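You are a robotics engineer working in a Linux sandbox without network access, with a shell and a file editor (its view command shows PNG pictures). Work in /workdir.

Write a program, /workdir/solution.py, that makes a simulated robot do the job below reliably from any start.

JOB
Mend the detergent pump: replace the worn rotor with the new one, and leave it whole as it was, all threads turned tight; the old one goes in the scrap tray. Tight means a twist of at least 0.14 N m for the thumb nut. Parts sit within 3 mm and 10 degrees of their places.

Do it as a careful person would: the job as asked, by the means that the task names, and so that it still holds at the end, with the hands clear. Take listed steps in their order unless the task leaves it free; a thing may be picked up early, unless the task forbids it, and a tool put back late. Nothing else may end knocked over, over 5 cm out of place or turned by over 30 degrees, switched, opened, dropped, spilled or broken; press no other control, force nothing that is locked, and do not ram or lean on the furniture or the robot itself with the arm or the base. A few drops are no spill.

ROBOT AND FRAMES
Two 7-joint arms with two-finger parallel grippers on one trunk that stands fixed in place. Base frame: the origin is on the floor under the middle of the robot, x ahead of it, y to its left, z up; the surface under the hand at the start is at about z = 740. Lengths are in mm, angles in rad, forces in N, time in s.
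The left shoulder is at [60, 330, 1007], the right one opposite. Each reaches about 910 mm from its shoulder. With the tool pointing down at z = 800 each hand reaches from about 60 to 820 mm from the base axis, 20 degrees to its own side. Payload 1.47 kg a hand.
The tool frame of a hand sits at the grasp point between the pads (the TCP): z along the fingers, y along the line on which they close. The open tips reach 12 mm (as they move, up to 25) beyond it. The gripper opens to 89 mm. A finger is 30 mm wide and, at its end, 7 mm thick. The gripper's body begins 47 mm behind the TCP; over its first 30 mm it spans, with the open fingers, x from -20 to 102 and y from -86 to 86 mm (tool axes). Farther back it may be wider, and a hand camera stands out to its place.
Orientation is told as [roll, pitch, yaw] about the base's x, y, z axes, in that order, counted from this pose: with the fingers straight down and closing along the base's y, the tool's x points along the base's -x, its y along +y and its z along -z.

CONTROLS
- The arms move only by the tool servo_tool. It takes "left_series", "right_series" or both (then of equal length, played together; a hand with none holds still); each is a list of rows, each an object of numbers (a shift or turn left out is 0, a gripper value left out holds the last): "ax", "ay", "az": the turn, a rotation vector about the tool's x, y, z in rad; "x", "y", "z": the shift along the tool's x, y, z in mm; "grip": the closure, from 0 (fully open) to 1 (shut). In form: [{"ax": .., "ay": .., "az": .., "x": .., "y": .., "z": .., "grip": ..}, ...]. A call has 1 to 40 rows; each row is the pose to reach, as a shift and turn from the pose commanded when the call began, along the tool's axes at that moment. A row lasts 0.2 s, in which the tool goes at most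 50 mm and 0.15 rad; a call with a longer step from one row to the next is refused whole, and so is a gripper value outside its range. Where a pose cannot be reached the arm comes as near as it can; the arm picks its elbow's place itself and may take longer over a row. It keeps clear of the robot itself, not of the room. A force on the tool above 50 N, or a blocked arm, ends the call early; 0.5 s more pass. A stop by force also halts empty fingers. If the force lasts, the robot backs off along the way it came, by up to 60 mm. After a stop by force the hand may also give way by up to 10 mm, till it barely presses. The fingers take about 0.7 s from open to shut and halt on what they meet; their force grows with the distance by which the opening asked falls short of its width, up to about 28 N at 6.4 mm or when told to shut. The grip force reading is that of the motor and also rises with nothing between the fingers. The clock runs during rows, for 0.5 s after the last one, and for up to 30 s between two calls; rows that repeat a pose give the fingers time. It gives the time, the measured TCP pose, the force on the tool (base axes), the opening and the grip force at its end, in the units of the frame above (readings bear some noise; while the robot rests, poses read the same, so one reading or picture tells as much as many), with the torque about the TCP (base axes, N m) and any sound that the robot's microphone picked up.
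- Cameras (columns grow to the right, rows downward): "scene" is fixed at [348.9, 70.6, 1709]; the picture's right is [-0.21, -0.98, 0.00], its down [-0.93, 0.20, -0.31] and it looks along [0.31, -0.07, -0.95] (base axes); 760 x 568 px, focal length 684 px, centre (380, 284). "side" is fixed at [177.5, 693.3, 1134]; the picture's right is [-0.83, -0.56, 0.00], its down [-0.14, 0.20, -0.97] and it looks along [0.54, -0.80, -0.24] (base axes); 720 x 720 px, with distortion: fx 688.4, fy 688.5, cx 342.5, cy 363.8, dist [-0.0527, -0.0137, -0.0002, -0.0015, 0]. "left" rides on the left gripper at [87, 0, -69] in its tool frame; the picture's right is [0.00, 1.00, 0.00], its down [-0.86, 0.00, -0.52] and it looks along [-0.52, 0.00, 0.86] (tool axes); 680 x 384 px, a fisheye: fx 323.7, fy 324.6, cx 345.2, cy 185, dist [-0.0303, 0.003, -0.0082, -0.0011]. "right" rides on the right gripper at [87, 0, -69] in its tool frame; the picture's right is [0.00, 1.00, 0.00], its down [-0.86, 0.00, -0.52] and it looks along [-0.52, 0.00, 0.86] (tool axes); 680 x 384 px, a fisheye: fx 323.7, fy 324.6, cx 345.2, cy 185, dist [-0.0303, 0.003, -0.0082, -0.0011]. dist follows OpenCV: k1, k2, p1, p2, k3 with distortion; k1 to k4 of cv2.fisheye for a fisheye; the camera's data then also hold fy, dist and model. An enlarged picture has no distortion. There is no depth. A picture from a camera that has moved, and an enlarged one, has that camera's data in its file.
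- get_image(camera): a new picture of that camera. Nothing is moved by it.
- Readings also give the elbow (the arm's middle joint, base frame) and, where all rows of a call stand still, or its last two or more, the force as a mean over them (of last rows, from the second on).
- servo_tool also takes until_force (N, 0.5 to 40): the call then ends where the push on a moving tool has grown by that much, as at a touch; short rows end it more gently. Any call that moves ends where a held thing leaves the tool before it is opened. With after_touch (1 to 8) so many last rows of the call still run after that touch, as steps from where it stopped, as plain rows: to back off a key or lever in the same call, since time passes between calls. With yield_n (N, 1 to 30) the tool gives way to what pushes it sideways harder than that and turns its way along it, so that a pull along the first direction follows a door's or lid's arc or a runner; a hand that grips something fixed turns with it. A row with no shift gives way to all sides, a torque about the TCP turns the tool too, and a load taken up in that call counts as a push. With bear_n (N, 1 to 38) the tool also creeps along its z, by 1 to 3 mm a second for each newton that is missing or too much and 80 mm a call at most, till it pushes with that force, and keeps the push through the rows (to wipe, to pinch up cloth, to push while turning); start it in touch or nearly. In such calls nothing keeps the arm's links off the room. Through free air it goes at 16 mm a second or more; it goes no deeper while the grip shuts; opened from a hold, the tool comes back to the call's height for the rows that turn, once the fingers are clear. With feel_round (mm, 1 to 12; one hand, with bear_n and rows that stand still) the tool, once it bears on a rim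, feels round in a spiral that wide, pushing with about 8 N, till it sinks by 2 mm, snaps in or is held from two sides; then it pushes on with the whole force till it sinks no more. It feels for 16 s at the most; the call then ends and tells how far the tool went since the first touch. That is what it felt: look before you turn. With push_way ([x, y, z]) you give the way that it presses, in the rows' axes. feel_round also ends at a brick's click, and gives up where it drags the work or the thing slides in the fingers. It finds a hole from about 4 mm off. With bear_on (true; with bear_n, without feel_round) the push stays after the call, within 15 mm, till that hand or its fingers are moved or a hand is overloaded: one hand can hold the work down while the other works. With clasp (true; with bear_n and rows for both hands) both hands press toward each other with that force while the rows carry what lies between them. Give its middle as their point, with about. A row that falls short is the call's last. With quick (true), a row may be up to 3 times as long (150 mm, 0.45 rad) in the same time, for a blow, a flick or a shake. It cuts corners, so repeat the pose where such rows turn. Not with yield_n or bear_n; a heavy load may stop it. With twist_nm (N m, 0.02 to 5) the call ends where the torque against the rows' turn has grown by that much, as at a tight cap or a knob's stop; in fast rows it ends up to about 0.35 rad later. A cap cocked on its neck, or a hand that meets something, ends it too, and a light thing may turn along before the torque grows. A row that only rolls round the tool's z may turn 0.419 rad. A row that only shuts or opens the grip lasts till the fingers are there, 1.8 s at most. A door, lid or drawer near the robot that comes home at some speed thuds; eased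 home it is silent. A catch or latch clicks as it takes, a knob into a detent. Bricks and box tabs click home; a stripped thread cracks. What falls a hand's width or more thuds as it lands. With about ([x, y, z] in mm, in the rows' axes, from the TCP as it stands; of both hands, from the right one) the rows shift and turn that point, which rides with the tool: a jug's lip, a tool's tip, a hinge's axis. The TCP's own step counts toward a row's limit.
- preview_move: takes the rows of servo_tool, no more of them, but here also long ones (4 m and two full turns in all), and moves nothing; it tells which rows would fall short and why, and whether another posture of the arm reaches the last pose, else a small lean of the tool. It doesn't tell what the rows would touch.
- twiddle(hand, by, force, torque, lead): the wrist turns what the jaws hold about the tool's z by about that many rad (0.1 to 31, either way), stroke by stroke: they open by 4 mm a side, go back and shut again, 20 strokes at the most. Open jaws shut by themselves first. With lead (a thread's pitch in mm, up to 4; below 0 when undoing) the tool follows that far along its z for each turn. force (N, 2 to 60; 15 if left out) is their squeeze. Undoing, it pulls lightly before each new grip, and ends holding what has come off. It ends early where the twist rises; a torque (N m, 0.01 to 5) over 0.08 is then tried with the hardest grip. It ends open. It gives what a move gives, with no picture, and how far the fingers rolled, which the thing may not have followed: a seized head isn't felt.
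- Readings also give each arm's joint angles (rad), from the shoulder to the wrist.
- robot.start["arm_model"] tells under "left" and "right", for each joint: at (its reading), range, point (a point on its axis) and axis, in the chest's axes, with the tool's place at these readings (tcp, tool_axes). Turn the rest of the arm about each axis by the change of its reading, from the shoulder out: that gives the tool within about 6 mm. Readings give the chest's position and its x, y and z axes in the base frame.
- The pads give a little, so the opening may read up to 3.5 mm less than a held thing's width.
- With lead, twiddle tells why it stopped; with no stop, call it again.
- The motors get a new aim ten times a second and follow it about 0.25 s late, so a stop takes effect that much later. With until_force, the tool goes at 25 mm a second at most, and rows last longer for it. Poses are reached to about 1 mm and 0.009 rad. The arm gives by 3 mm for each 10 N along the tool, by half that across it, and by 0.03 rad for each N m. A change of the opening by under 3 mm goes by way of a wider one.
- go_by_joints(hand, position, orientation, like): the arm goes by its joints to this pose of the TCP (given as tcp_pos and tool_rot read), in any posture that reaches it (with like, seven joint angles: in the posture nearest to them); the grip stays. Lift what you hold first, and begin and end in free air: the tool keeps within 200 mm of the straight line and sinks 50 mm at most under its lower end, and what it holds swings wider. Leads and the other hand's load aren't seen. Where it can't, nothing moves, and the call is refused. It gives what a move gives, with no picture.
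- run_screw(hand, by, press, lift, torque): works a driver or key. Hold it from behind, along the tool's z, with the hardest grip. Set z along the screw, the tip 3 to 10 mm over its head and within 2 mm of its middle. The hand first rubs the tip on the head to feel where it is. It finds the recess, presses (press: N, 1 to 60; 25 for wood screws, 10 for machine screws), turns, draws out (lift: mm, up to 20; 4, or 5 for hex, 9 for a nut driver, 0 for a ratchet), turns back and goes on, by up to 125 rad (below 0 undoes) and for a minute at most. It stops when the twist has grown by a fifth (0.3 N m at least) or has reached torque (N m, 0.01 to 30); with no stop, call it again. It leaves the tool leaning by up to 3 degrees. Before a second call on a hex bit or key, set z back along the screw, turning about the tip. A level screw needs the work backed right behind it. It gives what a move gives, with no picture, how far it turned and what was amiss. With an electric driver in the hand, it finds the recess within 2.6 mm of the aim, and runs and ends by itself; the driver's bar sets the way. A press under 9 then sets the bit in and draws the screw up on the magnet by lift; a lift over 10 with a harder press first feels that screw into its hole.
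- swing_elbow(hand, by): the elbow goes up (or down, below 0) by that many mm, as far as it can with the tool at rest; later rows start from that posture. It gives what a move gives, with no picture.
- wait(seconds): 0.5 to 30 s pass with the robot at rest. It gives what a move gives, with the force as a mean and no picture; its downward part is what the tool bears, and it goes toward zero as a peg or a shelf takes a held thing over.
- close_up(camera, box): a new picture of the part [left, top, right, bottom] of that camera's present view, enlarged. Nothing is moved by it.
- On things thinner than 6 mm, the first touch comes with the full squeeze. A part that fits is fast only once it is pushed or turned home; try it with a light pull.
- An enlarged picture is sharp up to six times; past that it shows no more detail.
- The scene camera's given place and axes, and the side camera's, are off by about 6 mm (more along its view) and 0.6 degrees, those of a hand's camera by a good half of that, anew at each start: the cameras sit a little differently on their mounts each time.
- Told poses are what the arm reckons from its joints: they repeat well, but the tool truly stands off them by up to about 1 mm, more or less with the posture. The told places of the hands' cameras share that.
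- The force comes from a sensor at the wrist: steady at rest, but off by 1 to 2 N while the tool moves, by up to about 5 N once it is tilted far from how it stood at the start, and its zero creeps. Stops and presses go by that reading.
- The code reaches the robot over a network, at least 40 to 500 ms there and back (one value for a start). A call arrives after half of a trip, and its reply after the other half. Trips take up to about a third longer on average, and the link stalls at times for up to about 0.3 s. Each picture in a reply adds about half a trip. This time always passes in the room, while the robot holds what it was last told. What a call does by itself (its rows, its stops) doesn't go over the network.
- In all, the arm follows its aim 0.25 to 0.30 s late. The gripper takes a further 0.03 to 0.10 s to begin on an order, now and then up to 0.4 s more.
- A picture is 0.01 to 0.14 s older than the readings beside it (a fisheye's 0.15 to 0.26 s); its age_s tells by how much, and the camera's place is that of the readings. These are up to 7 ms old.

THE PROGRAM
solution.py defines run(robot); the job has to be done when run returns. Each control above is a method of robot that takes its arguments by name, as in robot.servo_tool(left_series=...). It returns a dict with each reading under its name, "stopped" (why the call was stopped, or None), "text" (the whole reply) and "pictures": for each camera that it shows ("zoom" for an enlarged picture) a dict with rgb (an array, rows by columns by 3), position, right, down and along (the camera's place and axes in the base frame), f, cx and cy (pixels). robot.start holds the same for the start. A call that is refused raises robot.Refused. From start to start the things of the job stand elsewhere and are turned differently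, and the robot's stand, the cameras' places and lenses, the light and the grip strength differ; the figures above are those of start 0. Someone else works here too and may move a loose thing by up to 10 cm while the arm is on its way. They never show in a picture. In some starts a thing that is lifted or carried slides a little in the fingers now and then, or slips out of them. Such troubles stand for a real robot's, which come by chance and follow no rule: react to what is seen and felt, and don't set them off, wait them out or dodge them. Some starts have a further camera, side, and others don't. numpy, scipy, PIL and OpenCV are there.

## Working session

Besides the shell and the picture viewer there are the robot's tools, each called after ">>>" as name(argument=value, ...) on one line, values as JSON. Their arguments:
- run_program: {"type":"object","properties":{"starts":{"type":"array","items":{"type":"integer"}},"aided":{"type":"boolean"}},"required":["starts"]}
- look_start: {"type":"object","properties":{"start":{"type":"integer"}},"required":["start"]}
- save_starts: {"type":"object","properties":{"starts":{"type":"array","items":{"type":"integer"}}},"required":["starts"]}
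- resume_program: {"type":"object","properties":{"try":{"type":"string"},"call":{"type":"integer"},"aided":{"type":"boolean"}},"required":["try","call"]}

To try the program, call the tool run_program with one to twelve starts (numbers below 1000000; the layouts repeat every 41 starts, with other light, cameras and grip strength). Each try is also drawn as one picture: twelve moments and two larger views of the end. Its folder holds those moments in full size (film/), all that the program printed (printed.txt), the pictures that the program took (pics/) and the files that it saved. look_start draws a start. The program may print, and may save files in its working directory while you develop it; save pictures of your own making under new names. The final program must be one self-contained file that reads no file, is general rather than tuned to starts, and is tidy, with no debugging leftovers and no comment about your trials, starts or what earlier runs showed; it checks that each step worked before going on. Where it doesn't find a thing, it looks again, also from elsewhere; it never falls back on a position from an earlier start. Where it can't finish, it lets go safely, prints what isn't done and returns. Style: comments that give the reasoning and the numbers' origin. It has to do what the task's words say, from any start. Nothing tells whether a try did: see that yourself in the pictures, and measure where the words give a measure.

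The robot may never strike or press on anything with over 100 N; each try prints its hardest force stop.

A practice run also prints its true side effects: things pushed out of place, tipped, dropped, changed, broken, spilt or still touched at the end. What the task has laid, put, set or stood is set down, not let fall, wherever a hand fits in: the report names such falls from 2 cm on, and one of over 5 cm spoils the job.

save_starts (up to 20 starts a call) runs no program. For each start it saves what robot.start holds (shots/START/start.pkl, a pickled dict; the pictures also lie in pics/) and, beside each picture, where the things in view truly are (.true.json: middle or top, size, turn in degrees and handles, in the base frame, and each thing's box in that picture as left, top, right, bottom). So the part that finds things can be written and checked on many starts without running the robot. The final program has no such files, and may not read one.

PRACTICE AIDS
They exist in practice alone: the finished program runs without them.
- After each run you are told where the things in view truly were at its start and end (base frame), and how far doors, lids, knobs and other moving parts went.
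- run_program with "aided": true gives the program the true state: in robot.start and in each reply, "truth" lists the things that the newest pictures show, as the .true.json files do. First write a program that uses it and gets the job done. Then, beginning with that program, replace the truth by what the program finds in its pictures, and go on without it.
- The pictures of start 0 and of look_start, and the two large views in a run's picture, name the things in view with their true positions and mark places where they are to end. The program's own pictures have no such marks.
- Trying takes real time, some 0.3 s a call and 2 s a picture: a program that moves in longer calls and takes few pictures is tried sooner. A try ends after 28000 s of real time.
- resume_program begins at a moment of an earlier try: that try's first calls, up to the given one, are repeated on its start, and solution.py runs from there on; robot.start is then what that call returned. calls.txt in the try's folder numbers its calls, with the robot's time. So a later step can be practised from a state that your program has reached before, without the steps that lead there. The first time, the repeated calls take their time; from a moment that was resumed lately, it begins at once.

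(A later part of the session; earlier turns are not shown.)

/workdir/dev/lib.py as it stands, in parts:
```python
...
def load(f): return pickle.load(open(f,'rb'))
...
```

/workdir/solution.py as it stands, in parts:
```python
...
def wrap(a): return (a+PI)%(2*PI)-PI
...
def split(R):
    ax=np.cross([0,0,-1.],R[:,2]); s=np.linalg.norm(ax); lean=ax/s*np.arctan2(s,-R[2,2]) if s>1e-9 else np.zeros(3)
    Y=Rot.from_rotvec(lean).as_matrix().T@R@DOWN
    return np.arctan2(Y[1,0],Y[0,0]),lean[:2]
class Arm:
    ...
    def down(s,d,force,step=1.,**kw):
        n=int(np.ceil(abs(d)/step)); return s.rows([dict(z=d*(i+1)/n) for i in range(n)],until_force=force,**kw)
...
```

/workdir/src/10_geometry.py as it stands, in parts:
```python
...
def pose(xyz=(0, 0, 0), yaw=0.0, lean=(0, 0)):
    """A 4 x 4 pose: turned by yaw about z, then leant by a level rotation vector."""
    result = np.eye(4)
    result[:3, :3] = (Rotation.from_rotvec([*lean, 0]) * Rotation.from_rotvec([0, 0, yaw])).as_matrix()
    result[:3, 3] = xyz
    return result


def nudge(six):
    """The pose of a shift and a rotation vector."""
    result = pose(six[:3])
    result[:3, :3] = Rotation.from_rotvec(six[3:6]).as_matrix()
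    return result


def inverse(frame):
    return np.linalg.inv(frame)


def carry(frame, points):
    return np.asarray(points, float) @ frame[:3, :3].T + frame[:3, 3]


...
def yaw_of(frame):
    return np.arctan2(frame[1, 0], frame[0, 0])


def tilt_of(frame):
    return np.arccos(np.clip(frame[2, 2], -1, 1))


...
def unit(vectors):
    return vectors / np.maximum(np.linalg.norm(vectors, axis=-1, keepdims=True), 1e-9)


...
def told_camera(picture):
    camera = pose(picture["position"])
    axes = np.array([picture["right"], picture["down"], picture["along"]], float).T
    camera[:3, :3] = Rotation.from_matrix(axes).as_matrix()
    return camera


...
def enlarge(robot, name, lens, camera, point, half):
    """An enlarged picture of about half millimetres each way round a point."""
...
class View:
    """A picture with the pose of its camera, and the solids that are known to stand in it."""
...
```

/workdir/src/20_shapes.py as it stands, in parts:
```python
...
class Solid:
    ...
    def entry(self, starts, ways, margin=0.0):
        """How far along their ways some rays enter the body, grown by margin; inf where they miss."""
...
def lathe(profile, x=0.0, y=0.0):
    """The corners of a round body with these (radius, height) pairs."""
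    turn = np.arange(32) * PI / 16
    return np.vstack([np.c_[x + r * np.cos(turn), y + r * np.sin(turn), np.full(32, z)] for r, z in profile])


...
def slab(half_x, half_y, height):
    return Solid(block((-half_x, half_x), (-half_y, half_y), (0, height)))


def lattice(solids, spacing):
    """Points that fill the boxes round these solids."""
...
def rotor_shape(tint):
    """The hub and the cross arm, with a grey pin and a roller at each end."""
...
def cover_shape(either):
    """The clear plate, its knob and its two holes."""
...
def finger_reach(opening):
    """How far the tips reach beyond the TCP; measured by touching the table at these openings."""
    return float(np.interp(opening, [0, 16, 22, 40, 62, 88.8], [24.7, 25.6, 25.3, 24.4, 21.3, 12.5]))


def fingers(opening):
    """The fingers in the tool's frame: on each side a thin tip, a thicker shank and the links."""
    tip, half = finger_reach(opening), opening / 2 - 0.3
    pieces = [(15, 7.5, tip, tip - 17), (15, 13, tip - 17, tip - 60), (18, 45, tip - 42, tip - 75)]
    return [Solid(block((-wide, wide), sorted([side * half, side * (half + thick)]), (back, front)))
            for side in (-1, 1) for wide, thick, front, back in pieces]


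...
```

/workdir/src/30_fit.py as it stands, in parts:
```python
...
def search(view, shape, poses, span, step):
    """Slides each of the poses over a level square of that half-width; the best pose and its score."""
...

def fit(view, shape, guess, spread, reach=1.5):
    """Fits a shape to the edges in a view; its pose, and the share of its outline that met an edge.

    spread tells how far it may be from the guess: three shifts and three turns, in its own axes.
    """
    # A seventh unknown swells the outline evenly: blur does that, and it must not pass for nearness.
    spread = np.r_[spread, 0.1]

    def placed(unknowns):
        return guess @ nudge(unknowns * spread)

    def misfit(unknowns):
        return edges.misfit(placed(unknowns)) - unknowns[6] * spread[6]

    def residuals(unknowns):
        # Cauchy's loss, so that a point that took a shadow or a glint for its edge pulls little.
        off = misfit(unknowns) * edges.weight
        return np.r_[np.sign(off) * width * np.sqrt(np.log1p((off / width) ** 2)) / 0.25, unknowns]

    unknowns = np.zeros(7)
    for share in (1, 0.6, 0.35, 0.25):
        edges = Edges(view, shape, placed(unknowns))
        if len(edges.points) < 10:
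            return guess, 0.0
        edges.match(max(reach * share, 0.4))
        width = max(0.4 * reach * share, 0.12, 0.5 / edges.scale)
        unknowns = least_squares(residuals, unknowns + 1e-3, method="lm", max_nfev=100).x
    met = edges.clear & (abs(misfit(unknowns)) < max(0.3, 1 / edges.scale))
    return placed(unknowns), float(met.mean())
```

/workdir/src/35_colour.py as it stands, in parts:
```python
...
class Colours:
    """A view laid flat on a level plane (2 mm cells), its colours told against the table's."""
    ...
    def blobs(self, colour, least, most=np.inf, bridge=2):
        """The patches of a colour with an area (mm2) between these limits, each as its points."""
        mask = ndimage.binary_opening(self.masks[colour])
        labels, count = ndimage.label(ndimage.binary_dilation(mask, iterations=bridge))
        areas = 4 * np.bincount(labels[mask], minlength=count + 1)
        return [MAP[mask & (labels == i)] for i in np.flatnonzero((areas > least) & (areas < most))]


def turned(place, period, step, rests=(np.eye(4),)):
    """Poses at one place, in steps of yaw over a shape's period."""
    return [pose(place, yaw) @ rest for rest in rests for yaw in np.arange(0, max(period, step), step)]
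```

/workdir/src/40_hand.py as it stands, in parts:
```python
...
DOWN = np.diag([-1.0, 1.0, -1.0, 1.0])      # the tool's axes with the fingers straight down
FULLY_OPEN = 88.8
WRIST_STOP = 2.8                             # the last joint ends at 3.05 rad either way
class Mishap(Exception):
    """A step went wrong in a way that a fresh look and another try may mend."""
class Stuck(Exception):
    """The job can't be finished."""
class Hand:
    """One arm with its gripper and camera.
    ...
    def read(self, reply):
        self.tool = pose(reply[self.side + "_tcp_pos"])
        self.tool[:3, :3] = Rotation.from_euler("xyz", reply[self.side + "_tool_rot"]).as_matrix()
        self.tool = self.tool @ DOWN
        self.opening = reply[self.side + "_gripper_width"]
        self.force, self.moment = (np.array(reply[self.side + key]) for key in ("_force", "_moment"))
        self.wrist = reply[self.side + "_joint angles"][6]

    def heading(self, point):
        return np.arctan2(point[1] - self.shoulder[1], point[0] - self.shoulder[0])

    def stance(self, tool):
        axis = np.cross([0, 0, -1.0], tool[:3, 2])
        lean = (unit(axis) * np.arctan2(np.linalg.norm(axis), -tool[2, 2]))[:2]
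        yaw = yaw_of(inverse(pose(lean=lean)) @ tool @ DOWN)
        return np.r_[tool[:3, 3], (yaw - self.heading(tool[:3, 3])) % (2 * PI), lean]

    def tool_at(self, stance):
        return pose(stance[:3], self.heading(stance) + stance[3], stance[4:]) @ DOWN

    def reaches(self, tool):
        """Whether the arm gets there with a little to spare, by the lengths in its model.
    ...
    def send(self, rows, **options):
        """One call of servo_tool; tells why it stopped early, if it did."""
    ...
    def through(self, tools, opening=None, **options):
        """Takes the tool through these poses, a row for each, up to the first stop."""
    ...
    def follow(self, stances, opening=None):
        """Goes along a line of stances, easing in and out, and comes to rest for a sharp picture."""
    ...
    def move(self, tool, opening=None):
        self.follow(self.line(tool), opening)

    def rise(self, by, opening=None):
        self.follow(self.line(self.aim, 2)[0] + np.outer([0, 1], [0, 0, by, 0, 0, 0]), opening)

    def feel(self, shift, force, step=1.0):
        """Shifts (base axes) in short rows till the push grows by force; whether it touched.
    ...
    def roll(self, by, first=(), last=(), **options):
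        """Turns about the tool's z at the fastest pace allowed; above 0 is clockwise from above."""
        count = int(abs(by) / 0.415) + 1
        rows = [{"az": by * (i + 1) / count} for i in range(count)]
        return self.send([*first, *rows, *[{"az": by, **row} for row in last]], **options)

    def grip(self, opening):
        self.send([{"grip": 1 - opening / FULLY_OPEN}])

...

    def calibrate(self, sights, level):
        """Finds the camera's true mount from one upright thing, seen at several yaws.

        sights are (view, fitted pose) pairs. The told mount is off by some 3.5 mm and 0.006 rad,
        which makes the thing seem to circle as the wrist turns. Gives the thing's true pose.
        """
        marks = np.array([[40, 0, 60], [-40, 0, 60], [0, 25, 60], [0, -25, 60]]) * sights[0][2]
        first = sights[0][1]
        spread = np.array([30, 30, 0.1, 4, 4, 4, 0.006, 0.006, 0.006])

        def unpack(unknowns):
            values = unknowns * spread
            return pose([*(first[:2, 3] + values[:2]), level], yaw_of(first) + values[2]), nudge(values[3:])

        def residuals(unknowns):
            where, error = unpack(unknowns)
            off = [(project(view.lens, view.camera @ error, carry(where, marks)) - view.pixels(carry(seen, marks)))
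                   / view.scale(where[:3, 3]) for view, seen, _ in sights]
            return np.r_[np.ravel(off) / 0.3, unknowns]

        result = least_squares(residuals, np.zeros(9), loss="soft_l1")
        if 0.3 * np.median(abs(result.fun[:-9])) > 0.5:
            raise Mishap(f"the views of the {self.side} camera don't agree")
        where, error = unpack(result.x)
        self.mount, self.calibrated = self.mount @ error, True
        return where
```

```bash
cd /workdir && python - <<'E'
s=open('/workdir/src/30_fit.py').read()
s=s.replace('''def fit(view, shape, guess, spread, reach=1.5):''','''def fit(view, shape, guess, spread, reach=1.5, pivot=None):''')
s=s.replace('''three shifts and three turns, in its own axes.
    """''','''three shifts and three turns, in the axes of
    pivot (a pose), or else in its own.
    """
    pivot = guess if pivot is None else pivot
    from_pivot = inverse(pivot) @ guess''')
s=s.replace("return guess @ nudge(unknowns * spread)","return pivot @ nudge(unknowns * spread) @ from_pivot")
open('/workdir/src/30_fit.py','w').write(s)
s=open('/workdir/src/40_hand.py').read()
s=s.replace('''def calibrate(self, sights, level):''','''def calibrate(self, sights, size, level):''')
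s=s.replace("[0, -25, 60]]) * sights[0][2]","[0, -25, 60]]) * size / 60").replace("for view, seen, _ in sights","for view, seen in sights")
s=s.replace("""        sights are (view, fitted pose) pairs. The told mount is off by some 3.5 mm and 0.006 rad,
        which makes the thing seem to circle as the wrist turns. Gives the thing's true pose.""","""        sights are (view, fitted pose) pairs of a thing of about that size which stands on that level.
        The told mount is off by some 3.5 mm and 0.006 rad, which makes the thing seem to circle as
        the wrist turns. Gives the thing's true pose.""")
s+='''

class Overhead:
    """The fixed scene camera."""

    def __init__(self, robot):
        self.robot, self.lens = robot, robot.start["pictures"]["scene"]
        self.camera = told_camera(self.lens)

    def look(self, point=None, half=None):
        if point is None:
            return View(self.robot.get_image(camera="scene")["pictures"]["scene"], self.camera)
        return View(enlarge(self.robot, "scene", self.lens, self.camera, point, half), self.camera)
'''
open('/workdir/src/40_hand.py','w').write(s)
E
cat > src/50_parts.py <<'E'


# ---------------------------------------------------------------- the loose things

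class Part:
    """A loose thing: how it looks, how it is gripped and where it is."""

    def __init__(self, name, shape, bulk, colour, area, width=0.0, tips=0.0, round_=False):
        self.name, self.shape, self.bulk = name, shape, bulk
        self.colour, self.area = colour, area          # of its patch in a colour map, least and most
        self.width, self.tips = width, tips            # across the grip; the fingertips' height over its foot
        self.round = round_                            # the others look the same only half a turn on
        corners = np.vstack([solid.corners for solid in bulk])
        self.radius, self.height = np.linalg.norm(corners[:, :2], axis=1).max(), corners[:, 2].max()
        self.where = None                              # its last known pose
        self.seen = False                              # whether it is still believed to be there
        self.seat = None                               # its place on the pump, while it is fitted

    def middle(self, where=None):
        return carry(self.where if where is None else where, [0, 0, self.height / 2])

    def at(self, where, seat=None):
        self.where, self.seen, self.seat = where, True, seat


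def make_rotor(name, tint, colour):
    # The tips stay just over the cross arm, so they also stay out of the housing.
    bulk = [slab(23.5, 7, 12.5), slab(8, 8, 25)]
    return Part(name, rotor_shape(tint), bulk, colour, (120, 1800), width=16, tips=13.5)


def make_nut():
    # The tips end 2.5 mm over the foot, so the pads cover all of the knurled rim.
    return Part("thumb nut", NUT, [slab(10, 10, 16)], "black", (150, 1500), width=21.2, tips=2.5, round_=True)


def make_cover():
    bulk = [slab(60, 36, 4), slab(15, 15, 22)]
    cover = Part("cover", cover_shape(False), bulk, None, None, width=30, tips=7)
    # Over the blue pump the plate is lighter than what lies round it, over the table darker.
    cover.shape_anywhere = cover_shape(True)
    return cover


def above(frame, by):
    return pose([0, 0, by]) @ frame
E
cat > src/60_bench.py <<'E'


# ---------------------------------------------------------------- finding and moving things

class Bench:
    """What stands on the table, and how to find it, take it and put it down."""

    def __init__(self, robot):
        self.hands = [Hand(robot, "left"), Hand(robot, "right")]
        self.worker, self.helper = self.hands
        self.overhead = Overhead(robot)
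        self.level = 740.0                   # the table, as the task gives it, till it is measured
        self.pump = self.leaflet = self.bare = None
        self.nuts = [make_nut(), make_nut()]
        self.cover = make_cover()
        self.worn, self.new = make_rotor("worn rotor", WARM / 1.5, "brown"), make_rotor("new rotor", GREEN, "green")
        self.tray = Part("scrap tray", TRAY, TRAY_BULK, "red", (4000, 20000))
        self.parts = [*self.nuts, self.cover, self.worn, self.new, self.tray]

    # ------------------------------------------------------------ keeping clear

    def obstacles(self, skip=()):
        things = [(PUMP_BULK, self.pump), (LEAFLET_BULK, self.leaflet)]
        loads = [hand.load for hand in self.hands]
        things += [(part.bulk, part.where) for part in self.parts
                   if part.seen and part.seat is None and part not in loads and part not in skip]
        return [(solid, where) for bulk, where in things if where is not None for solid in bulk]

    def ground(self, points, margin=0.0, skip=()):
        """The height of the table, or of what stands on it, at each point's place."""
        sky = self.level + 400
        starts = np.concatenate([points[..., :2], np.full_like(points[..., :1], sky)], -1)
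        top = np.full(points.shape[:-1], self.level)
        for solid, where in self.obstacles(skip):
            back = inverse(where)
            top = np.maximum(top, sky - solid.entry(carry(back, starts), -back[:3, 2], margin))
        return top

    def overlap(self, hand, tools, opening, margin, floor=0.0, skip=()):
        """For each pose, how much higher the hand and its load must be to clear everything."""
        points = np.vstack([lattice(fingers(opening)[0::3], 8), lattice(fingers(opening) + PALM, 22)])
        if hand.load:
            points = np.vstack([points, carry(hand.held, lattice(hand.load.bulk, 14))])
        points = np.array([carry(tool, points) for tool in tools])
        return (np.maximum(self.ground(points, margin, skip), self.level + floor) - points[..., 2]).max(1)

    def travel(self, hand, tool, opening=None):
        """Goes to a pose in free air, over whatever is in the way.

        A load is carried low, so that it falls only a little if it slips: 36 mm clears all the loose
        things, also one that somebody has just moved.
        """
        line = hand.line(tool, int(gap(tool[:3, 3], hand.aim[:3, 3]) / 10) + 16)
        tools = [hand.tool_at(stance) for stance in line]
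        heights = line[:, 2] + self.overlap(hand, tools, max(hand.opening, opening or 0), 12, floor=36)
        kept = [0, -1] if hand.load else slice(None)
        heights[kept] = np.maximum(heights[kept], line[kept, 2])
        run = np.linspace(0, gap(line[0], line[-1]) + 50 * np.linalg.norm(line[-1, 3:] - line[0, 3:]), len(line))
        way = line.copy()
        way[:, 2] = (heights - 1.2 * abs(run[:, None] - run)).max(1)
        hand.follow(np.vstack([line[:1], way, line[-1:]]), opening)

    def park(self, hand):
        """Draws an arm back beside its shoulder, out of the other's way and of the scene camera's."""
        if not hand.parked:
            yaw = np.clip(hand.line(hand.aim)[0, 3], 0.7, 2 * PI - 0.7)
            self.travel(hand, hand.tool_at(np.r_[hand.shoulder[:2] + [260, 150 * hand.sign], 990, yaw, 0, 0]))
            hand.parked = True

    def use(self, hand):
        self.park(self.other(hand))
        return hand

    def other(self, hand):
        return self.hands[hand is self.hands[0]]

    def upright(self, hand, place, yaw=None):
        """The tool straight down at a place; without a yaw, with the wrist about as it is."""
        if yaw is None:
            yaw = hand.heading(place) + np.clip(hand.line(hand.aim)[0, 3], 0.8, 2 * PI - 0.8)
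        return pose(place, yaw) @ DOWN

    # ------------------------------------------------------------ finding

    def lookouts(self, near=None):
        """Cameras, one after another, each brought to where it has a view of the table."""
        def from_above(hand, place, turn):
            self.use(hand)
            # The hand stops short of what it can't reach, and well before the leaflet.
            way = place[:2] - hand.shoulder[:2]
            place = hand.shoulder[:2] + unit(way) * np.clip(np.linalg.norm(way) - 40, 300, 620)
            self.travel(hand, hand.tool_at(np.r_[place, self.level + 190, turn, 0, 0]), FULLY_OPEN)
            return hand

        if near is not None and self.worker.calibrated and not self.worker.parked:
            turn = np.clip(self.worker.line(self.worker.aim)[0, 3], 0.8, 2 * PI - 0.8)
            yield from_above(self.worker, near, turn)
        for hand in self.hands:
            self.park(hand)
        yield self.overhead
        for hand in (self.worker, self.helper):
            for y in (300, 100):
                for turn in (1.2, 2 * PI - 1.2):
                    yield from_above(hand, np.array([520, y * hand.sign]), turn)

    def on_leaflet(self, view, point):
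        if self.leaflet is None:
            return False
        eye, point = carry(inverse(self.leaflet), [view.camera[:3, 3], point])
        return LEAFLET_BULK[0].entry(eye, point - eye) < 1

    def find_pump(self):
        """Finds the pump roughly, and the leaflet, whose pictures of pumps and parts must be ignored."""
        for camera in self.lookouts():
            view = camera.look()
            patches = Colours(view, self.level + 50).blobs("blue", 900, bridge=4)
            tried = [search(view, PUMP, turned(patch.mean(0) + [0, 0, self.level], PI, 0.1), 24, 2)
                     for patch in sorted(patches, key=lambda patch: patch[:, 0].mean())[:5]]
            pump, score = max(tried, key=lambda found: found[1], default=(None, 0))
            # The real pump scores about 0.9, a printed one under 0.5.
            if score > 0.65:
                break
        else:
            raise Stuck("the pump was not found")
        self.pump = pump
        colours = Colours(view, self.level)
        self.bare = 2 * ndimage.distance_transform_edt(ndimage.binary_closing(colours.masks["bare"]))
        prints = [patch for patch in colours.blobs("blue", 900, bridge=4) if gap(patch.mean(0), pump[:3, 3]) > 100]
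        if prints:
            prints = np.vstack(prints)
            lowest = prints[prints[:, 0] < prints[:, 0].min() + 150]
            edge = [lowest[:, 0].min() - 20, lowest[:, 1].mean() + 40, self.level]
            self.leaflet = search(view, LEAFLET, [pose(edge, yaw) for yaw in np.arange(-0.6, 0.61, 0.03)], 170, 5)[0]
        self.hands.sort(key=lambda hand: gap(hand.shoulder, pump[:3, 3]))
        self.worker, self.helper = self.hands
        return camera

    def circle(self, hand, shape, where, size, height):
        """Looks at an upright thing from four sides, by turning the wrist over it."""
        turns = np.linspace(0.9, 2 * PI - 0.9, 4)[::1 if hand.line(hand.aim)[0, 3] < PI else -1]
        self.travel(hand, hand.tool_at(np.r_[where[:2, 3], self.level + height, turns[0], 0, 0]), 70)
        sights = []
        for turn in turns:
            if sights:
                hand.roll(hand.stance(hand.aim)[3] - turn, last=[{}] * 2)
            view = hand.look(carry(where, [0, 0, size]), 1.2 * size + 12)
            guess = search(view, shape, [where @ pose(yaw=yaw) for yaw in (-0.1, -0.05, 0, 0.05, 0.1)], 14, 1)[0]
            seen, quality = fit(view, shape, guess, [4, 4, 4, 0.006, 0.006, 0.05])
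            if quality < 0.6:
                raise Mishap(f"the {hand.side} camera lost sight of its mark")
            sights.append((view, seen))
        return sights

    def measure_pump(self):
        """Measures the pump, the table's height and the working hand's camera, each against the others."""
        camera = self.find_pump()
        hand, rough = self.use(self.worker), self.pump
        # The scene camera may be 25 mm out, so first a look from well above.
        self.travel(hand, self.upright(hand, carry(rough, [0, 0, 180])), 70)
        view = hand.look(carry(rough, [0, 0, 60]), 110)
        guess, score = search(view, PUMP, [rough @ pose(yaw=yaw) for yaw in (-0.1, 0, 0.1)], 36, 1.5)
        if score < 0.5:
            raise Mishap("the pump is not where it was seen")
        self.pump = guess
        sights = self.circle(hand, PUMP, guess, 60, 130)
        # Seen only from above, a camera that sits high can't be told from a pump that stands low;
        # a touch on the knob tells.
        place = np.mean([seen[:3, 3] for _, seen in sights], 0)
        hand.move(self.upright(hand, [*place[:2], self.level + KNOB_TOP + finger_reach(0) + 12]), 0)
        if not hand.feel([0, 0, -24], 3):
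            raise Mishap("the cover's knob was not felt")
        self.level = hand.tool[2, 3] - finger_reach(0) - KNOB_TOP
        hand.rise(20)
        self.pump = hand.calibrate(sights, 60, self.level)
        if camera is self.overhead:
            shift = pose(self.pump[:3, 3] - rough[:3, 3])
            self.overhead.camera = shift @ self.overhead.camera
            self.leaflet = None if self.leaflet is None else shift @ self.leaflet

    def recognise(self, camera, part, place):
        """Looks closely at a place; the part's pose, if that is what lies there."""
        view = camera.look(place + [0, 0, part.height / 2], part.radius + 25)
        step = max(1.0, part.radius / 25)
        poses = turned(place, 0 if part.round else PI, 2.5 * step / part.radius)
        guess = search(view, part.shape, poses, 16, step)[0]
        where, quality = fit(view, part.shape, guess, [2, 2, 1, 0.005, 0.005, 0 if part.round else 0.1], 2 * step)
        where[2, 3] = place[2]
        return where if quality > 0.6 else None

    def suspects(self, view, part):
        """Places in a wide view where the part may lie, the likeliest first."""
        last = self.pump if part.where is None else part.where
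        if part.colour:
            places = [patch.mean(0) for patch in Colours(view, self.level + 12).blobs(part.colour, *part.area)]
        else:
            # The cover has too little colour to make a patch, so its outline is tried all around.
            tiles = [last[:3, 3] + [x, y, 0] for x in (-80, 0, 80) for y in (-80, 0, 80)]
            tried = [search(view, part.shape, turned([*tile[:2], self.level], PI, 0.1), 40, 4) for tile in tiles]
            places = [where[:3, 3] for where, score in sorted(tried, key=lambda found: -found[1])[:2] if score > 0.3]
        twins = [other.middle() for other in self.parts if other.name == part.name and other is not part and other.seen]
        places = [np.r_[place[:2], self.level] for place in places]
        places = [place for place in places if not self.on_leaflet(view, place + [0, 0, 12])
                  and all(gap(place, twin) > 18 for twin in twins)]
        return sorted(places, key=lambda place: gap(place, last[:3, 3]))[:6]

    def hunt(self, part):
        """Finds a part that is not where it was, or was never seen."""
        for camera in self.lookouts(None if part.where is None else part.where[:3, 3]):
            for place in self.suspects(camera.look(), part):
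                where = self.recognise(camera, part, place)
                if where is not None:
                    return part.at(where)
        raise Mishap(f"the {part.name} was not found")

    def spot(self, hand, part, span):
        """Measures a part afresh from near by; it must be within span of where it was."""
        view = hand.look(part.middle(), part.radius + span + 6, past_load=True)
        yaws = [0] if part.round else np.linspace(-1, 1, 7) * min(span / 40, 8 / part.radius)
        guess = search(view, part.shape, [part.where @ pose(yaw=yaw) for yaw in yaws], span, 1)[0]
        where, quality = fit(view, part.shape, guess, [1.5, 1.5, 0.3, 0.003, 0.003, 0 if part.round else 0.05])
        if quality < 0.55:
            part.seen = False
            raise Mishap(f"the {part.name} is not where it was")
        part.where = pose([*where[:2, 3], part.where[2, 3]], yaw_of(where))

    # ------------------------------------------------------------ taking and putting down

    def plan_grip(self, hand, part):
        """A pose and an opening for a grip from above that meets nothing else; None if there is none.

        Every part is gripped on something round, so any yaw holds it. Along the part is best: then
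        its arms or its plate show well in the hand's camera.
        """
        place = carry(part.where, [0, 0, part.tips + finger_reach(part.width)])
        now = hand.line(hand.aim)[0, 3]
        offsets = np.arange(24) * PI / 12
        along = yaw_of(self.pump if part.round else part.where)
        tools = [self.upright(hand, place, along + offset) for offset in offsets]
        costs = [6 * abs(wrap(offset, PI)) + 0.1 * abs(hand.stance(tool)[3] - now) for offset, tool in zip(offsets, tools)]
        tools = [tools[i] for i in np.argsort(costs) if hand.reaches(tools[i])]
        if part.seat is not None:
            # On the pump there is room by design, for fingers that open 8 mm to each side.
            return (tools[0], part.width + 16) if tools else None
        for room, margin in ((24, 6), (14, 3), (8, 1)):
            for tool in tools:
                if self.overlap(hand, [tool], part.width + room, margin, skip=[part])[0] <= 0:
                    return tool, part.width + room
        return None

    def take(self, part, hand):
        """Has the part in that hand; the other one hands it over by way of the table if need be."""
        if hand.load is part:
            return
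        if not part.seen:
            self.hunt(part)
        if self.plan_grip(hand, part) is None:
            other = self.other(hand)
            if self.plan_grip(other, part) is None:
                part.seen = False
                raise Mishap(f"neither hand can grip the {part.name} where it lies")
            self.pick(self.use(other), part)
            self.set_down(other, self.free_spot(part, self.hands))
        self.pick(self.use(hand), part)

    def pick(self, hand, part):
        if not hand.calibrated:
            part.where = hand.calibrate(self.circle(hand, part.shape, part.where, part.radius, 110),
                                        part.radius, part.where[2, 3])
        clear = part.height - part.tips + 6          # from the grip up to where the tips are over the part
        for _ in range(3):
            plan = self.plan_grip(hand, part)
            if plan is None:
                raise Mishap(f"the {part.name} is out of the {hand.side} hand's reach")
            tool, opening = plan
            off = inverse(above(tool, clear + 25)) @ hand.aim
            if _ and np.linalg.norm(off[:3, 3]) < 12 and abs(yaw_of(off)) < 0.3:
                break
            self.travel(hand, above(tool, clear + 25), opening)
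            if part is not self.cover or part.seat is None:
                self.spot(hand, part, 12)
        hand.move(above(tool, clear), opening)
        if hand.feel([0, 0, -clear], 5, step=2.5):
            raise Mishap(f"the fingers met something on their way to the {part.name}")
        if part.seat is None:
            # It may have been moved since the last look.
            self.spot(hand, part, 5)
            if gap(part.where[:3, 3], hand.tool[:3, 3]) > 3:
                raise Mishap(f"the {part.name} has shifted")
        self.close_on(hand, part)

    def close_on(self, hand, part):
        hand.grip(0)
        if abs(hand.opening - part.width) > 2.5:
            part.seen = part.seat is not None
            raise Mishap(f"the fingers missed the {part.name}")
        hand.load, hand.held = part, inverse(hand.tool) @ part.where
        hand.held[1, 3] = 0                          # the fingers centre it between them
        if part.round:
            hand.held[:3, :3] = DOWN[:3, :3]

    def check_hold(self, hand):
        """Measures how the load sits in the fingers, as it may have slid; tells how far it has."""
        part, where = hand.load, hand.tool @ hand.held
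        shape = getattr(part, "shape_anywhere", part.shape)
        view = hand.look(part.middle(where), part.radius + 10)
        pads = hand.tool @ pose([0, 0, finger_reach(part.width) - 7])
        twist = 0 if part.round else 1
        found, quality = fit(view, shape, where, [0.7, 0.3, 0.3, 0.004, 0.008, 0.02 * twist], 1.0, pads)
        if quality < 0.7 or gap(found[:3, 3], where[:3, 3]) > 1.2:
            slides = [pads @ nudge([0, 0, z, 0, pitch, yaw]) @ inverse(pads) @ where
                      for z in (-4, 0, 4) for pitch in np.linspace(-0.2, 0.2, 5) for yaw in {-0.08 * twist, 0, 0.08 * twist}]
            guess = search(view, shape, slides, 7, 0.7)[0]
            slid, better = fit(view, shape, guess, [3, 0.5, 3, 0.02, 0.1, 0.08 * twist], 1.5, pads)
            if better > quality:
                found, quality = slid, better
        if quality < 0.5:
            raise Mishap(f"the {part.name} sits askew in the fingers")
        hand.held = inverse(hand.tool) @ found

    def holding_at(self, hand, where):
        """The tool's pose that has the load there, or half a turn on, whichever is the shorter way."""
        now = hand.line(hand.aim)[0, 3]
        tools = [where @ pose(yaw=yaw) @ inverse(hand.held) for yaw in (0, PI)]
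        return min(tools, key=lambda tool: abs(hand.stance(tool)[3] - now) + 10 * (not hand.reaches(tool)))

    def free_spot(self, part, hands, near=None):
        """A pose on bare table for the part, with room for fingers, that these hands reach with ease."""
        near = self.pump[:3, 3] if near is None else near
        room = max(part.radius + 25, 55)
        places = MAP[::8, ::8][self.bare[::8, ::8] > room] + [0, 0, self.level]
        places = [place for place in places if all(300 < gap(place, hand.shoulder) < 640 for hand in hands)]
        # Spots toward the robot come first: they keep the hand away from the leaflet.
        for place in sorted(places, key=lambda place: gap(place, near) + 0.5 * (place[0] - near[0])):
            around = place + lathe([(radius, 0) for radius in np.arange(0, room + 1, room / 6)])
            if self.ground(around, 6, skip=[part]).max() <= self.level:
                return pose(place, yaw_of(self.pump))
        raise Stuck(f"there is no room on the table for the {part.name}")

    def set_down(self, hand, where):
        self.travel(hand, self.holding_at(hand, above(where, 20)))
        self.check_hold(hand)
        self.lower(hand, self.holding_at(hand, where))

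    def lower(self, hand, tool):
        """Lowers the load to where it should touch, and on till it does; then lets go."""
        hand.move(above(tool, 6))
        if not hand.feel([0, 0, -14], 3):
            raise Mishap(f"nothing bore the {hand.load.name}")
        self.let_go(hand)

    def let_go(self, hand, seat=None):
        part, hand.load = hand.load, None
        where = hand.tool @ hand.held
        part.at(seat if seat is not None else pose([*where[:2, 3], self.level], yaw_of(where)), seat)
        hand.grip(part.width + 12)
        hand.move(hand.aim @ pose([0, 0, -(part.height - part.tips + 15)]))
E
cat > src/70_job.py <<'E'


# ---------------------------------------------------------------- the job

TRIES = 7
# The nuts must take 0.14 N m. The wrist reads a twist to about 0.04 N m, and the fingers slip round
# the nut at about 0.45 N m, so the aim lies between.
TIGHT = 0.24


class Job(Bench):

    def persist(self, step, *arguments):
        """Does a step, again and again if need be; each try begins with empty hands in free air."""
        for attempt in range(TRIES):
            try:
                if attempt:
                    self.free_hands()
                return step(*arguments)
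            except Mishap as mishap:
                print(f"{mishap}; trying again")
        raise Stuck("too many tries failed")

    def free_hands(self):
        for hand in self.hands:
            if hand.parked:
                continue
            if hand.load:
                hand.feel([0, 0, 20], 12, step=2.5)
                self.set_down(hand, self.free_spot(hand.load, [hand]))
            else:
                if 5 < hand.opening < 34:
                    hand.grip(hand.opening + 9)
                hand.rise(max(self.level + 130 - hand.aim[2, 3], 5))

    def on_pump(self, x, height):
        return self.pump @ pose([x, 0, height])

    def survey(self):
        self.measure_pump()
        for part, x, height in (*zip(self.nuts, STUDS, [NUT_SEAT] * 2), (self.cover, 0, COVER_SEAT), (self.worn, 0, ROTOR_SEAT)):
            part.at(self.on_pump(x, height), self.on_pump(x, height))

    def find_loose(self):
        """The job isn't begun before the new rotor and the tray are known to be there."""
        for part in (self.new, self.tray):
            if not part.seen:
                self.hunt(part)

    # ------------------------------------------------------------ threads

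    def at_nut(self, hand, nut, yaw=None):
        return self.upright(hand, carry(nut.where, [0, 0, nut.tips + finger_reach(nut.width)]), yaw)

    def reach_nut(self, hand, nut, way):
        """Brings the open fingers round a nut on its stud, and measures how high it sits."""
        yaw = hand.heading(nut.where[:3, 3]) + PI + way * 2.2
        self.travel(hand, above(self.at_nut(hand, nut, yaw), 24), 32)
        self.measure_nut(hand, nut)
        if hand.feel(self.at_nut(hand, nut)[:3, 3] - hand.aim[:3, 3], 5, step=2):
            raise Mishap("the fingers met something on their way to the nut")

    def measure_nut(self, hand, nut):
        """How high over the table a nut's foot is on its stud, by a picture."""
        view = hand.look(nut.middle(), 24)
        stud = nut.seat[:2, 3]
        tried = [fit(view, NUT[:1], pose([*stud, self.level + height]), [0.15, 0.15, 3, 0, 0, 0])
                 for height in np.arange(NUT_SEAT, NUT_FREE + 1, 2)]
        where, quality = max(tried, key=lambda found: found[1])
        if quality < 0.6:
            nut.seen, nut.seat = False, None
            raise Mishap("the nut is not on its stud")
        nut.where = pose([*stud, where[2, 3]], yaw_of(self.pump))
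        return where[2, 3] - self.level

    def regrip(self, hand, nut, way):
        """Opens, winds the wrist back for a stroke that way (1 tightens), and shuts on the nut.

        The fingers open only 4 mm a side, as they pass close by the cover's knob.
        """
        hand.roll(hand.sign * hand.wrist - way * WRIST_STOP, first=[{"grip": 1 - 30 / FULLY_OPEN}])
        hand.through([self.at_nut(hand, nut, yaw_of(hand.aim @ DOWN))])
        hand.grip(0)
        if abs(hand.opening - nut.width) > 2.5:
            raise Mishap("the fingers missed the nut")

    def turn(self, hand, nut, by, **options):
        """Turns the gripped nut, and keeps count of its height on the thread."""
        before = hand.wrist
        stopped = hand.roll(by, **options)
        nut.where = above(nut.where, hand.sign * (hand.wrist - before) / (2 * PI) * PITCH)
        nut.where[2, 3] = np.clip(nut.where[2, 3], self.level + NUT_SEAT, self.level + NUT_FREE)
        return stopped

    def undo(self, hand, nut):
        """Unscrews a nut till a light pull lifts it; ends holding it over its stud."""
        self.reach_nut(hand, nut, -1)
        for _ in range(14):
            self.regrip(hand, nut, -1)
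            if self.turn(hand, nut, -2 * WRIST_STOP):
                raise Mishap("the hand was stopped while undoing the nut")
            if nut.where[2, 3] > self.level + NUT_FREE - 1.2:
                hand.held = inverse(hand.tool) @ nut.where
                if not hand.feel([0, 0, 4], 5):
                    break
        else:
            raise Mishap("the nut doesn't come off")
        hand.held[:3, :3] = DOWN[:3, :3]
        hand.load = nut
        self.lift_off(hand, 10)

    def twist(self, hand):
        """The twist on the gripped nut (N m): a mean, as the reading chatters under load."""
        readings = []
        for _ in range(3):
            hand.send([{}] * 3)
            readings.append(hand.moment[2])
        return float(np.mean(readings))

    def tighten(self, nut):
        if nut.seat is None:
            self.fit_nut(nut)
        hand = self.use(self.worker)
        self.reach_nut(hand, nut, 1)
        for _ in range(14):
            self.regrip(hand, nut, 1)
            stopped = self.turn(hand, nut, 2 * WRIST_STOP, twist_nm=0.12)
            if (stopped or nut.where[2, 3] < self.level + NUT_SEAT + 0.5) and self.snug(hand, nut):
                break
        else:
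            raise Mishap("the nut doesn't get tight")
        hand.grip(30)
        hand.rise(24)
        if self.measure_nut(hand, nut) > NUT_SEAT + 1.5:
            raise Mishap("the nut is tight before it is down on the cover")

    def snug(self, hand, nut):
        """Creeps on while the nut resists; whether it got tight before the wrist ran out.

        Once down, the nut gains about 0.6 N m for each radian.
        """
        for step in range(14):
            twist = self.twist(hand)
            if twist >= TIGHT:
                return True
            if hand.sign * hand.wrist < -WRIST_STOP - 0.05 or (step > 1 and twist < 0.04):
                break
            self.turn(hand, nut, np.clip((TIGHT + 0.03 - twist) / 0.6, 0.06, 0.15))
        return False

    # ------------------------------------------------------------ taking apart

    def lift_off(self, hand, by):
        """Draws the load straight up off its seat, and no harder than a free part needs."""
        part = hand.load
        seat, part.seat = part.seat, None
        if hand.feel([0, 0, by], 14, step=2):
            hand.load = None
            part.at(part.where, seat)
            raise Mishap(f"the {part.name} is stuck")

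    def take_off(self, part):
        """Has a part off the pump and on the table."""
        hand = self.use(self.worker)
        if part.seat is None:
            return None if part.seen else self.hunt(part)
        near = part.where[:3, 3]
        if part.round:
            self.undo(hand, part)
        else:
            self.pick(hand, part)
            self.lift_off(hand, STUD_TOP - COVER_SEAT + 3)
        self.set_down(hand, self.free_spot(part, [hand], near))

    def drop_pose(self, hand):
        """The tool's pose that stands the held rotor in the tray; leaning outward if the tray is far."""
        inside = inverse(self.tray.where)
        toward = unit(np.r_[hand.shoulder[:2] - self.tray.where[:2, 3], 0])
        now = hand.line(hand.aim)[0, 3]
        corners = carry(hand.held, lattice(self.worn.bulk, 50))
        for lean in (0, 0.2, 0.35, 0.5, 0.62):
            turns = [PI] if lean else sorted(np.linspace(0.8, 2 * PI - 0.8, 7), key=lambda turn: abs(turn - now))
            for nearer in (0, 12):
                for turn in turns:
                    place = self.tray.where[:3, 3] + nearer * toward
                    tool = hand.tool_at(np.r_[place, turn, -lean * toward[1], lean * toward[0]])
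                    middle, lowest = self.worn.middle(tool @ hand.held), carry(tool, corners)[:, 2].min()
                    tool = pose([*(place - middle)[:2], self.level + TRAY_FLOOR - lowest]) @ tool
                    fits = (abs(carry(inside @ tool, corners)[:, :2]) < np.array(TRAY_INSIDE) - 7).all()
                    if fits and hand.reaches(tool) and self.overlap(hand, [above(tool, 4)], 28, 3)[0] <= 0.5:
                        return tool
        return None

    def in_tray(self, part):
        return (abs(carry(inverse(self.tray.where), part.middle())[:2]) < TRAY_INSIDE).all()

    def scrap(self):
        """Has the worn rotor in the tray."""
        worn, hand = self.worn, self.use(self.worker)
        if not self.tray.seen:
            self.hunt(self.tray)
        self.take(worn, hand)
        if worn.seat is not None:
            # The shaft is square, so the new rotor must go on turned just as this one was.
            self.shaft = pose(worn.seat[:3, 3], yaw_of(worn.where))
            self.lift_off(hand, SHAFT_TOP - ROTOR_SEAT + 3)
        if self.drop_pose(hand) is None:
            self.set_down(hand, self.free_spot(worn, self.hands))
            hand = self.helper
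            self.take(worn, hand)
        for look in (True, False):
            tool = self.drop_pose(hand)
            if tool is None:
                self.tray.seen = False
                raise Mishap("the tray is out of reach")
            if look:
                self.travel(hand, above(tool, 40))
                self.spot(hand, self.tray, 14)
                self.check_hold(hand)
        hand.move(above(tool, 40))
        self.lower(hand, tool)
        worn.where[2, 3] += TRAY_FLOOR

    # ------------------------------------------------------------ putting together

    def put_on(self, part, seat, rim):
        """Takes a part and sets it on its seat; rim is how far over that it must find its hole."""
        hand = self.worker
        self.take(part, hand)
        self.travel(hand, self.holding_at(hand, above(seat, rim + 10)))
        for _ in range(3):
            self.check_hold(hand)
            if tilt_of(hand.held @ DOWN) > 0.2 or abs(hand.held[0, 3]) > 7:
                raise Mishap(f"the {part.name} has slid too far in the fingers")
            hand.move(self.holding_at(hand, above(seat, rim + 3)))
            hand.feel([0, 0, -rim - 7], 4)
            if self.short_of(hand, seat) > 2.5:
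                hand.send([{}] * 3, bear_n=6, feel_round=4)
            if self.short_of(hand, seat) < 2.5:
                return self.let_go(hand, seat)
            hand.feel([0, 0, rim + 10 - self.short_of(hand, seat)], 14, step=2)
        raise Mishap(f"the {part.name} doesn't go on")

    def short_of(self, hand, seat):
        return (hand.tool @ hand.held)[2, 3] - seat[2, 3]

    def fit_rotor(self):
        self.put_on(self.new, self.shaft, SHAFT_TOP - ROTOR_SEAT)

    def fit_cover(self):
        self.put_on(self.cover, self.on_pump(0, COVER_SEAT), STUD_TOP - COVER_SEAT)

    def fit_nut(self, nut):
        self.put_on(nut, self.on_pump(STUDS[self.nuts.index(nut)], NUT_FREE), STUD_TOP - NUT_FREE)

    def withdraw(self):
        for hand in self.hands:
            self.park(hand)

    def steps(self):
        return [("measure the pump", self.survey),
                ("find the new rotor and the tray", self.find_loose),
                ("take off the first nut", self.take_off, self.nuts[0]),
                ("take off the second nut", self.take_off, self.nuts[1]),
                ("take off the cover", self.take_off, self.cover),
                ("put the worn rotor in the scrap tray", self.scrap),
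                ("fit the new rotor", self.fit_rotor),
                ("fit the cover", self.fit_cover),
                ("fit and tighten the first nut", self.tighten, self.nuts[0]),
                ("fit and tighten the second nut", self.tighten, self.nuts[1]),
                ("draw the hands back", self.withdraw)]


def run(robot):
    job = Job(robot)
    steps = job.steps()
    try:
        while steps:
            job.persist(*steps[0][1:])
            steps.pop(0)
        print("The pump is mended.")
    except (Stuck, robot.Refused) as why:
        print(f"Stopped, as {why}. Not done: " + "; ".join(step[0] for step in steps) + ".")
        try:
            job.persist(job.free_hands)
            job.withdraw()
        except (Mishap, Stuck, robot.Refused) as why:
            print(f"The hands could not be cleared, as {why}.")
E
cat > dev/hook.py <<'E'


# ======== development hooks
import pickle as _pk, sys as _sys, traceback as _tb
np.set_printoptions(suppress=True,precision=2,linewidth=170)
_S=dict(t=0,n=0,calls=0,truth=[],job=None)
_logf=open('log.txt','w')
def _log(*a): print('%6.1f c%d'%(_S['t'],_S['calls']),*a,file=_logf,flush=True)
_print=print
def print(*a,**k):
    _print(*a,**k)
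    if 'file' not in k: _log('PRINT',*a)
def _yt(w): return '%s y%.1f t%.1f'%(w[:3,3].round(1),np.degrees(yaw_of(w)),np.degrees(tilt_of(w)))
def _tr(name,near):
    ts=[t for t in _S['truth'] if 'centre' in t and t['name']=={'cover':'pump cover'}.get(name,name)]
    if not ts: return ''
    t=min(ts,key=lambda t:gap(t['centre'],near)); return '| T %s z%s y%s t%s'%(t['centre'][:2],t['foot_top_z'][0],t['yaw'],t['tilt'])
class _Robot:
    def __init__(s,r): s.r=r; s.start=r.start; s.Refused=r.Refused
    def __getattr__(s,k):
        f=getattr(s.r,k)
        def g(**kw):
            rep=f(**kw); _S['calls']+=1; _S['t']=rep.get('t',_S['t'])
            if rep.get('truth'): _S['truth']=rep['truth']
            if k=='servo_tool':
                side='left' if 'left_series' in kw else 'right'; o={a:b for a,b in kw.items() if 'series' not in a}
                ex=[l for l in rep['text'].split('\n') if not l.startswith(('right_','chest','t:','left_','left joints','right joints','stopped'))]
                _log('   .',side[0],len(kw[side+'_series']),o or '',rep[side+'_tcp_pos'],'j7',rep[side+'_joint angles'][6],'w',rep[side+'_gripper_width'],'F',rep[side+'_force'],'M',rep[side+'_moment'],(rep['stopped'] or '')[:90],' '.join(ex)[:200])
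            return rep
        return g
_fit=fit
def fit(view,shape,guess,spread,*a,**k):
    w,q=_fit(view,shape,guess,spread,*a,**k); _S['last']=(view,shape,w,q)
    if _S.get('view') is not view:
        _S['view']=view; _S['n']+=1
        lens={k2:(v if k2!='rgb' else None) for k2,v in view.lens.items()}
        _pk.dump(dict(lens=lens,png=cv2.imencode('.png',view.lens['rgb'])[1],camera=view.camera,hiders=[(s.corners,w2) for s,w2 in view.hiders],guess=guess,by=_sys._getframe(1).f_code.co_name,truth=_S['truth']),open('v%03d.pkl'%_S['n'],'wb'))
    _log('  fit v%03d'%_S['n'],_sys._getframe(1).f_code.co_name,'q%.2f'%q,_yt(w),'moved',(w[:3,3]-guess[:3,3]))
    return w,q
def _wrap(cls,name,after):
    f=getattr(cls,name)
    def g(s,*a,**k):
        r=f(s,*a,**k); after(s,r,*a,**k); return r
    setattr(cls,name,g)
_wrap(Bench,'spot',lambda s,r,h,p,span:_log('SPOT',p.name,_yt(p.where),_tr(p.name,p.where[:3,3])))
_wrap(Bench,'hunt',lambda s,r,p:_log('HUNT',p.name,_yt(p.where),_tr(p.name,p.where[:3,3])))
_wrap(Bench,'check_hold',lambda s,r,h:_log('HOLD',h.load.name,_yt(DOWN@h.held),'at',_yt(h.tool@h.held),_tr(h.load.name,h.tool[:3,3])))
_wrap(Bench,'measure_pump',lambda s,r:_log('PUMP',_yt(s.pump),_tr('cover',s.pump[:3,3]),'mount',s.worker.mount[:3,3],'leaflet',s.leaflet is not None and _yt(s.leaflet)))
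_wrap(Job,'twist',lambda s,r,h:_log('TWIST %.3f'%r,'w',h.opening,'j7',h.wrist))
_wrap(Job,'measure_nut',lambda s,r,h,n:_log('NUT %.2f'%r,_tr(n.name,n.where[:3,3])))
_persist=Job.persist
def _p(s,step,*a):
    _log('STEP',step.__name__,[getattr(x,'name',x) for x in a]); _S['job']=s
    return _persist(s,step,*a)
Job.persist=_p
_run=run
def run(robot):
    try: _run(_Robot(robot))
    except Exception: _log(_tb.format_exc()); raise
    _print('t',_S['t'],'views',_S['n'])
E
cat > dev/build.sh <<'E'
#!/bin/bash
cd /workdir
if [ "$1" = final ]; then cat src/*.py > solution.py; else cat src/*.py dev/hook.py $1 > solution.py; fi
python -m py_compile solution.py && wc -l solution.py
E
chmod +x dev/build.sh && dev/build.sh
```

```text
1373 solution.py
```

>>> run_program(starts=[0], aided=true)

```text
start 0: the program ran to its end; ended at 1958 s after 1470 calls; force stops 0; side effects: none; picture: runs/013_start0/film.png
truly, at the start (base frame, mm): new rotor middle [572.0, -35.0, 753.0], turned -40.0 degrees; pump cover middle [620.0, 110.0, 809.0], turned -90.0 degrees; thumb nut middle [620.0, 158.0, 810.0], turned -90.0 degrees; thumb nut middle [620.0, 62.0, 810.0], turned -90.0 degrees; worn rotor middle [620.0, 110.0, 799.0], turned -90.0 degrees; scrap tray top [655.0, -158.0, 744.0], turned 175.0 degrees; scrap tray middle [655.0, -158.0, 754.0], turned 175.0 degrees
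truly, at the end (base frame, mm): new rotor middle [620.0, 110.0, 799.0], turned -90.0 degrees; pump cover middle [620.0, 109.0, 809.0], turned -90.0 degrees; thumb nut middle [620.0, 158.0, 810.0], turned -146.0 degrees; thumb nut middle [620.0, 62.0, 810.0], turned -144.0 degrees; worn rotor middle [649.0, -154.0, 756.0], turned 140.0 degrees; scrap tray top [655.0, -159.0, 744.0], turned 175.0 degrees
the new rotor is not where it was; trying again
the nut doesn't get tight; trying again
the nut doesn't get tight; trying again
the nut doesn't get tight; trying again
the nut doesn't get tight; trying again
The pump is mended.
t 1957.6 views 37
```

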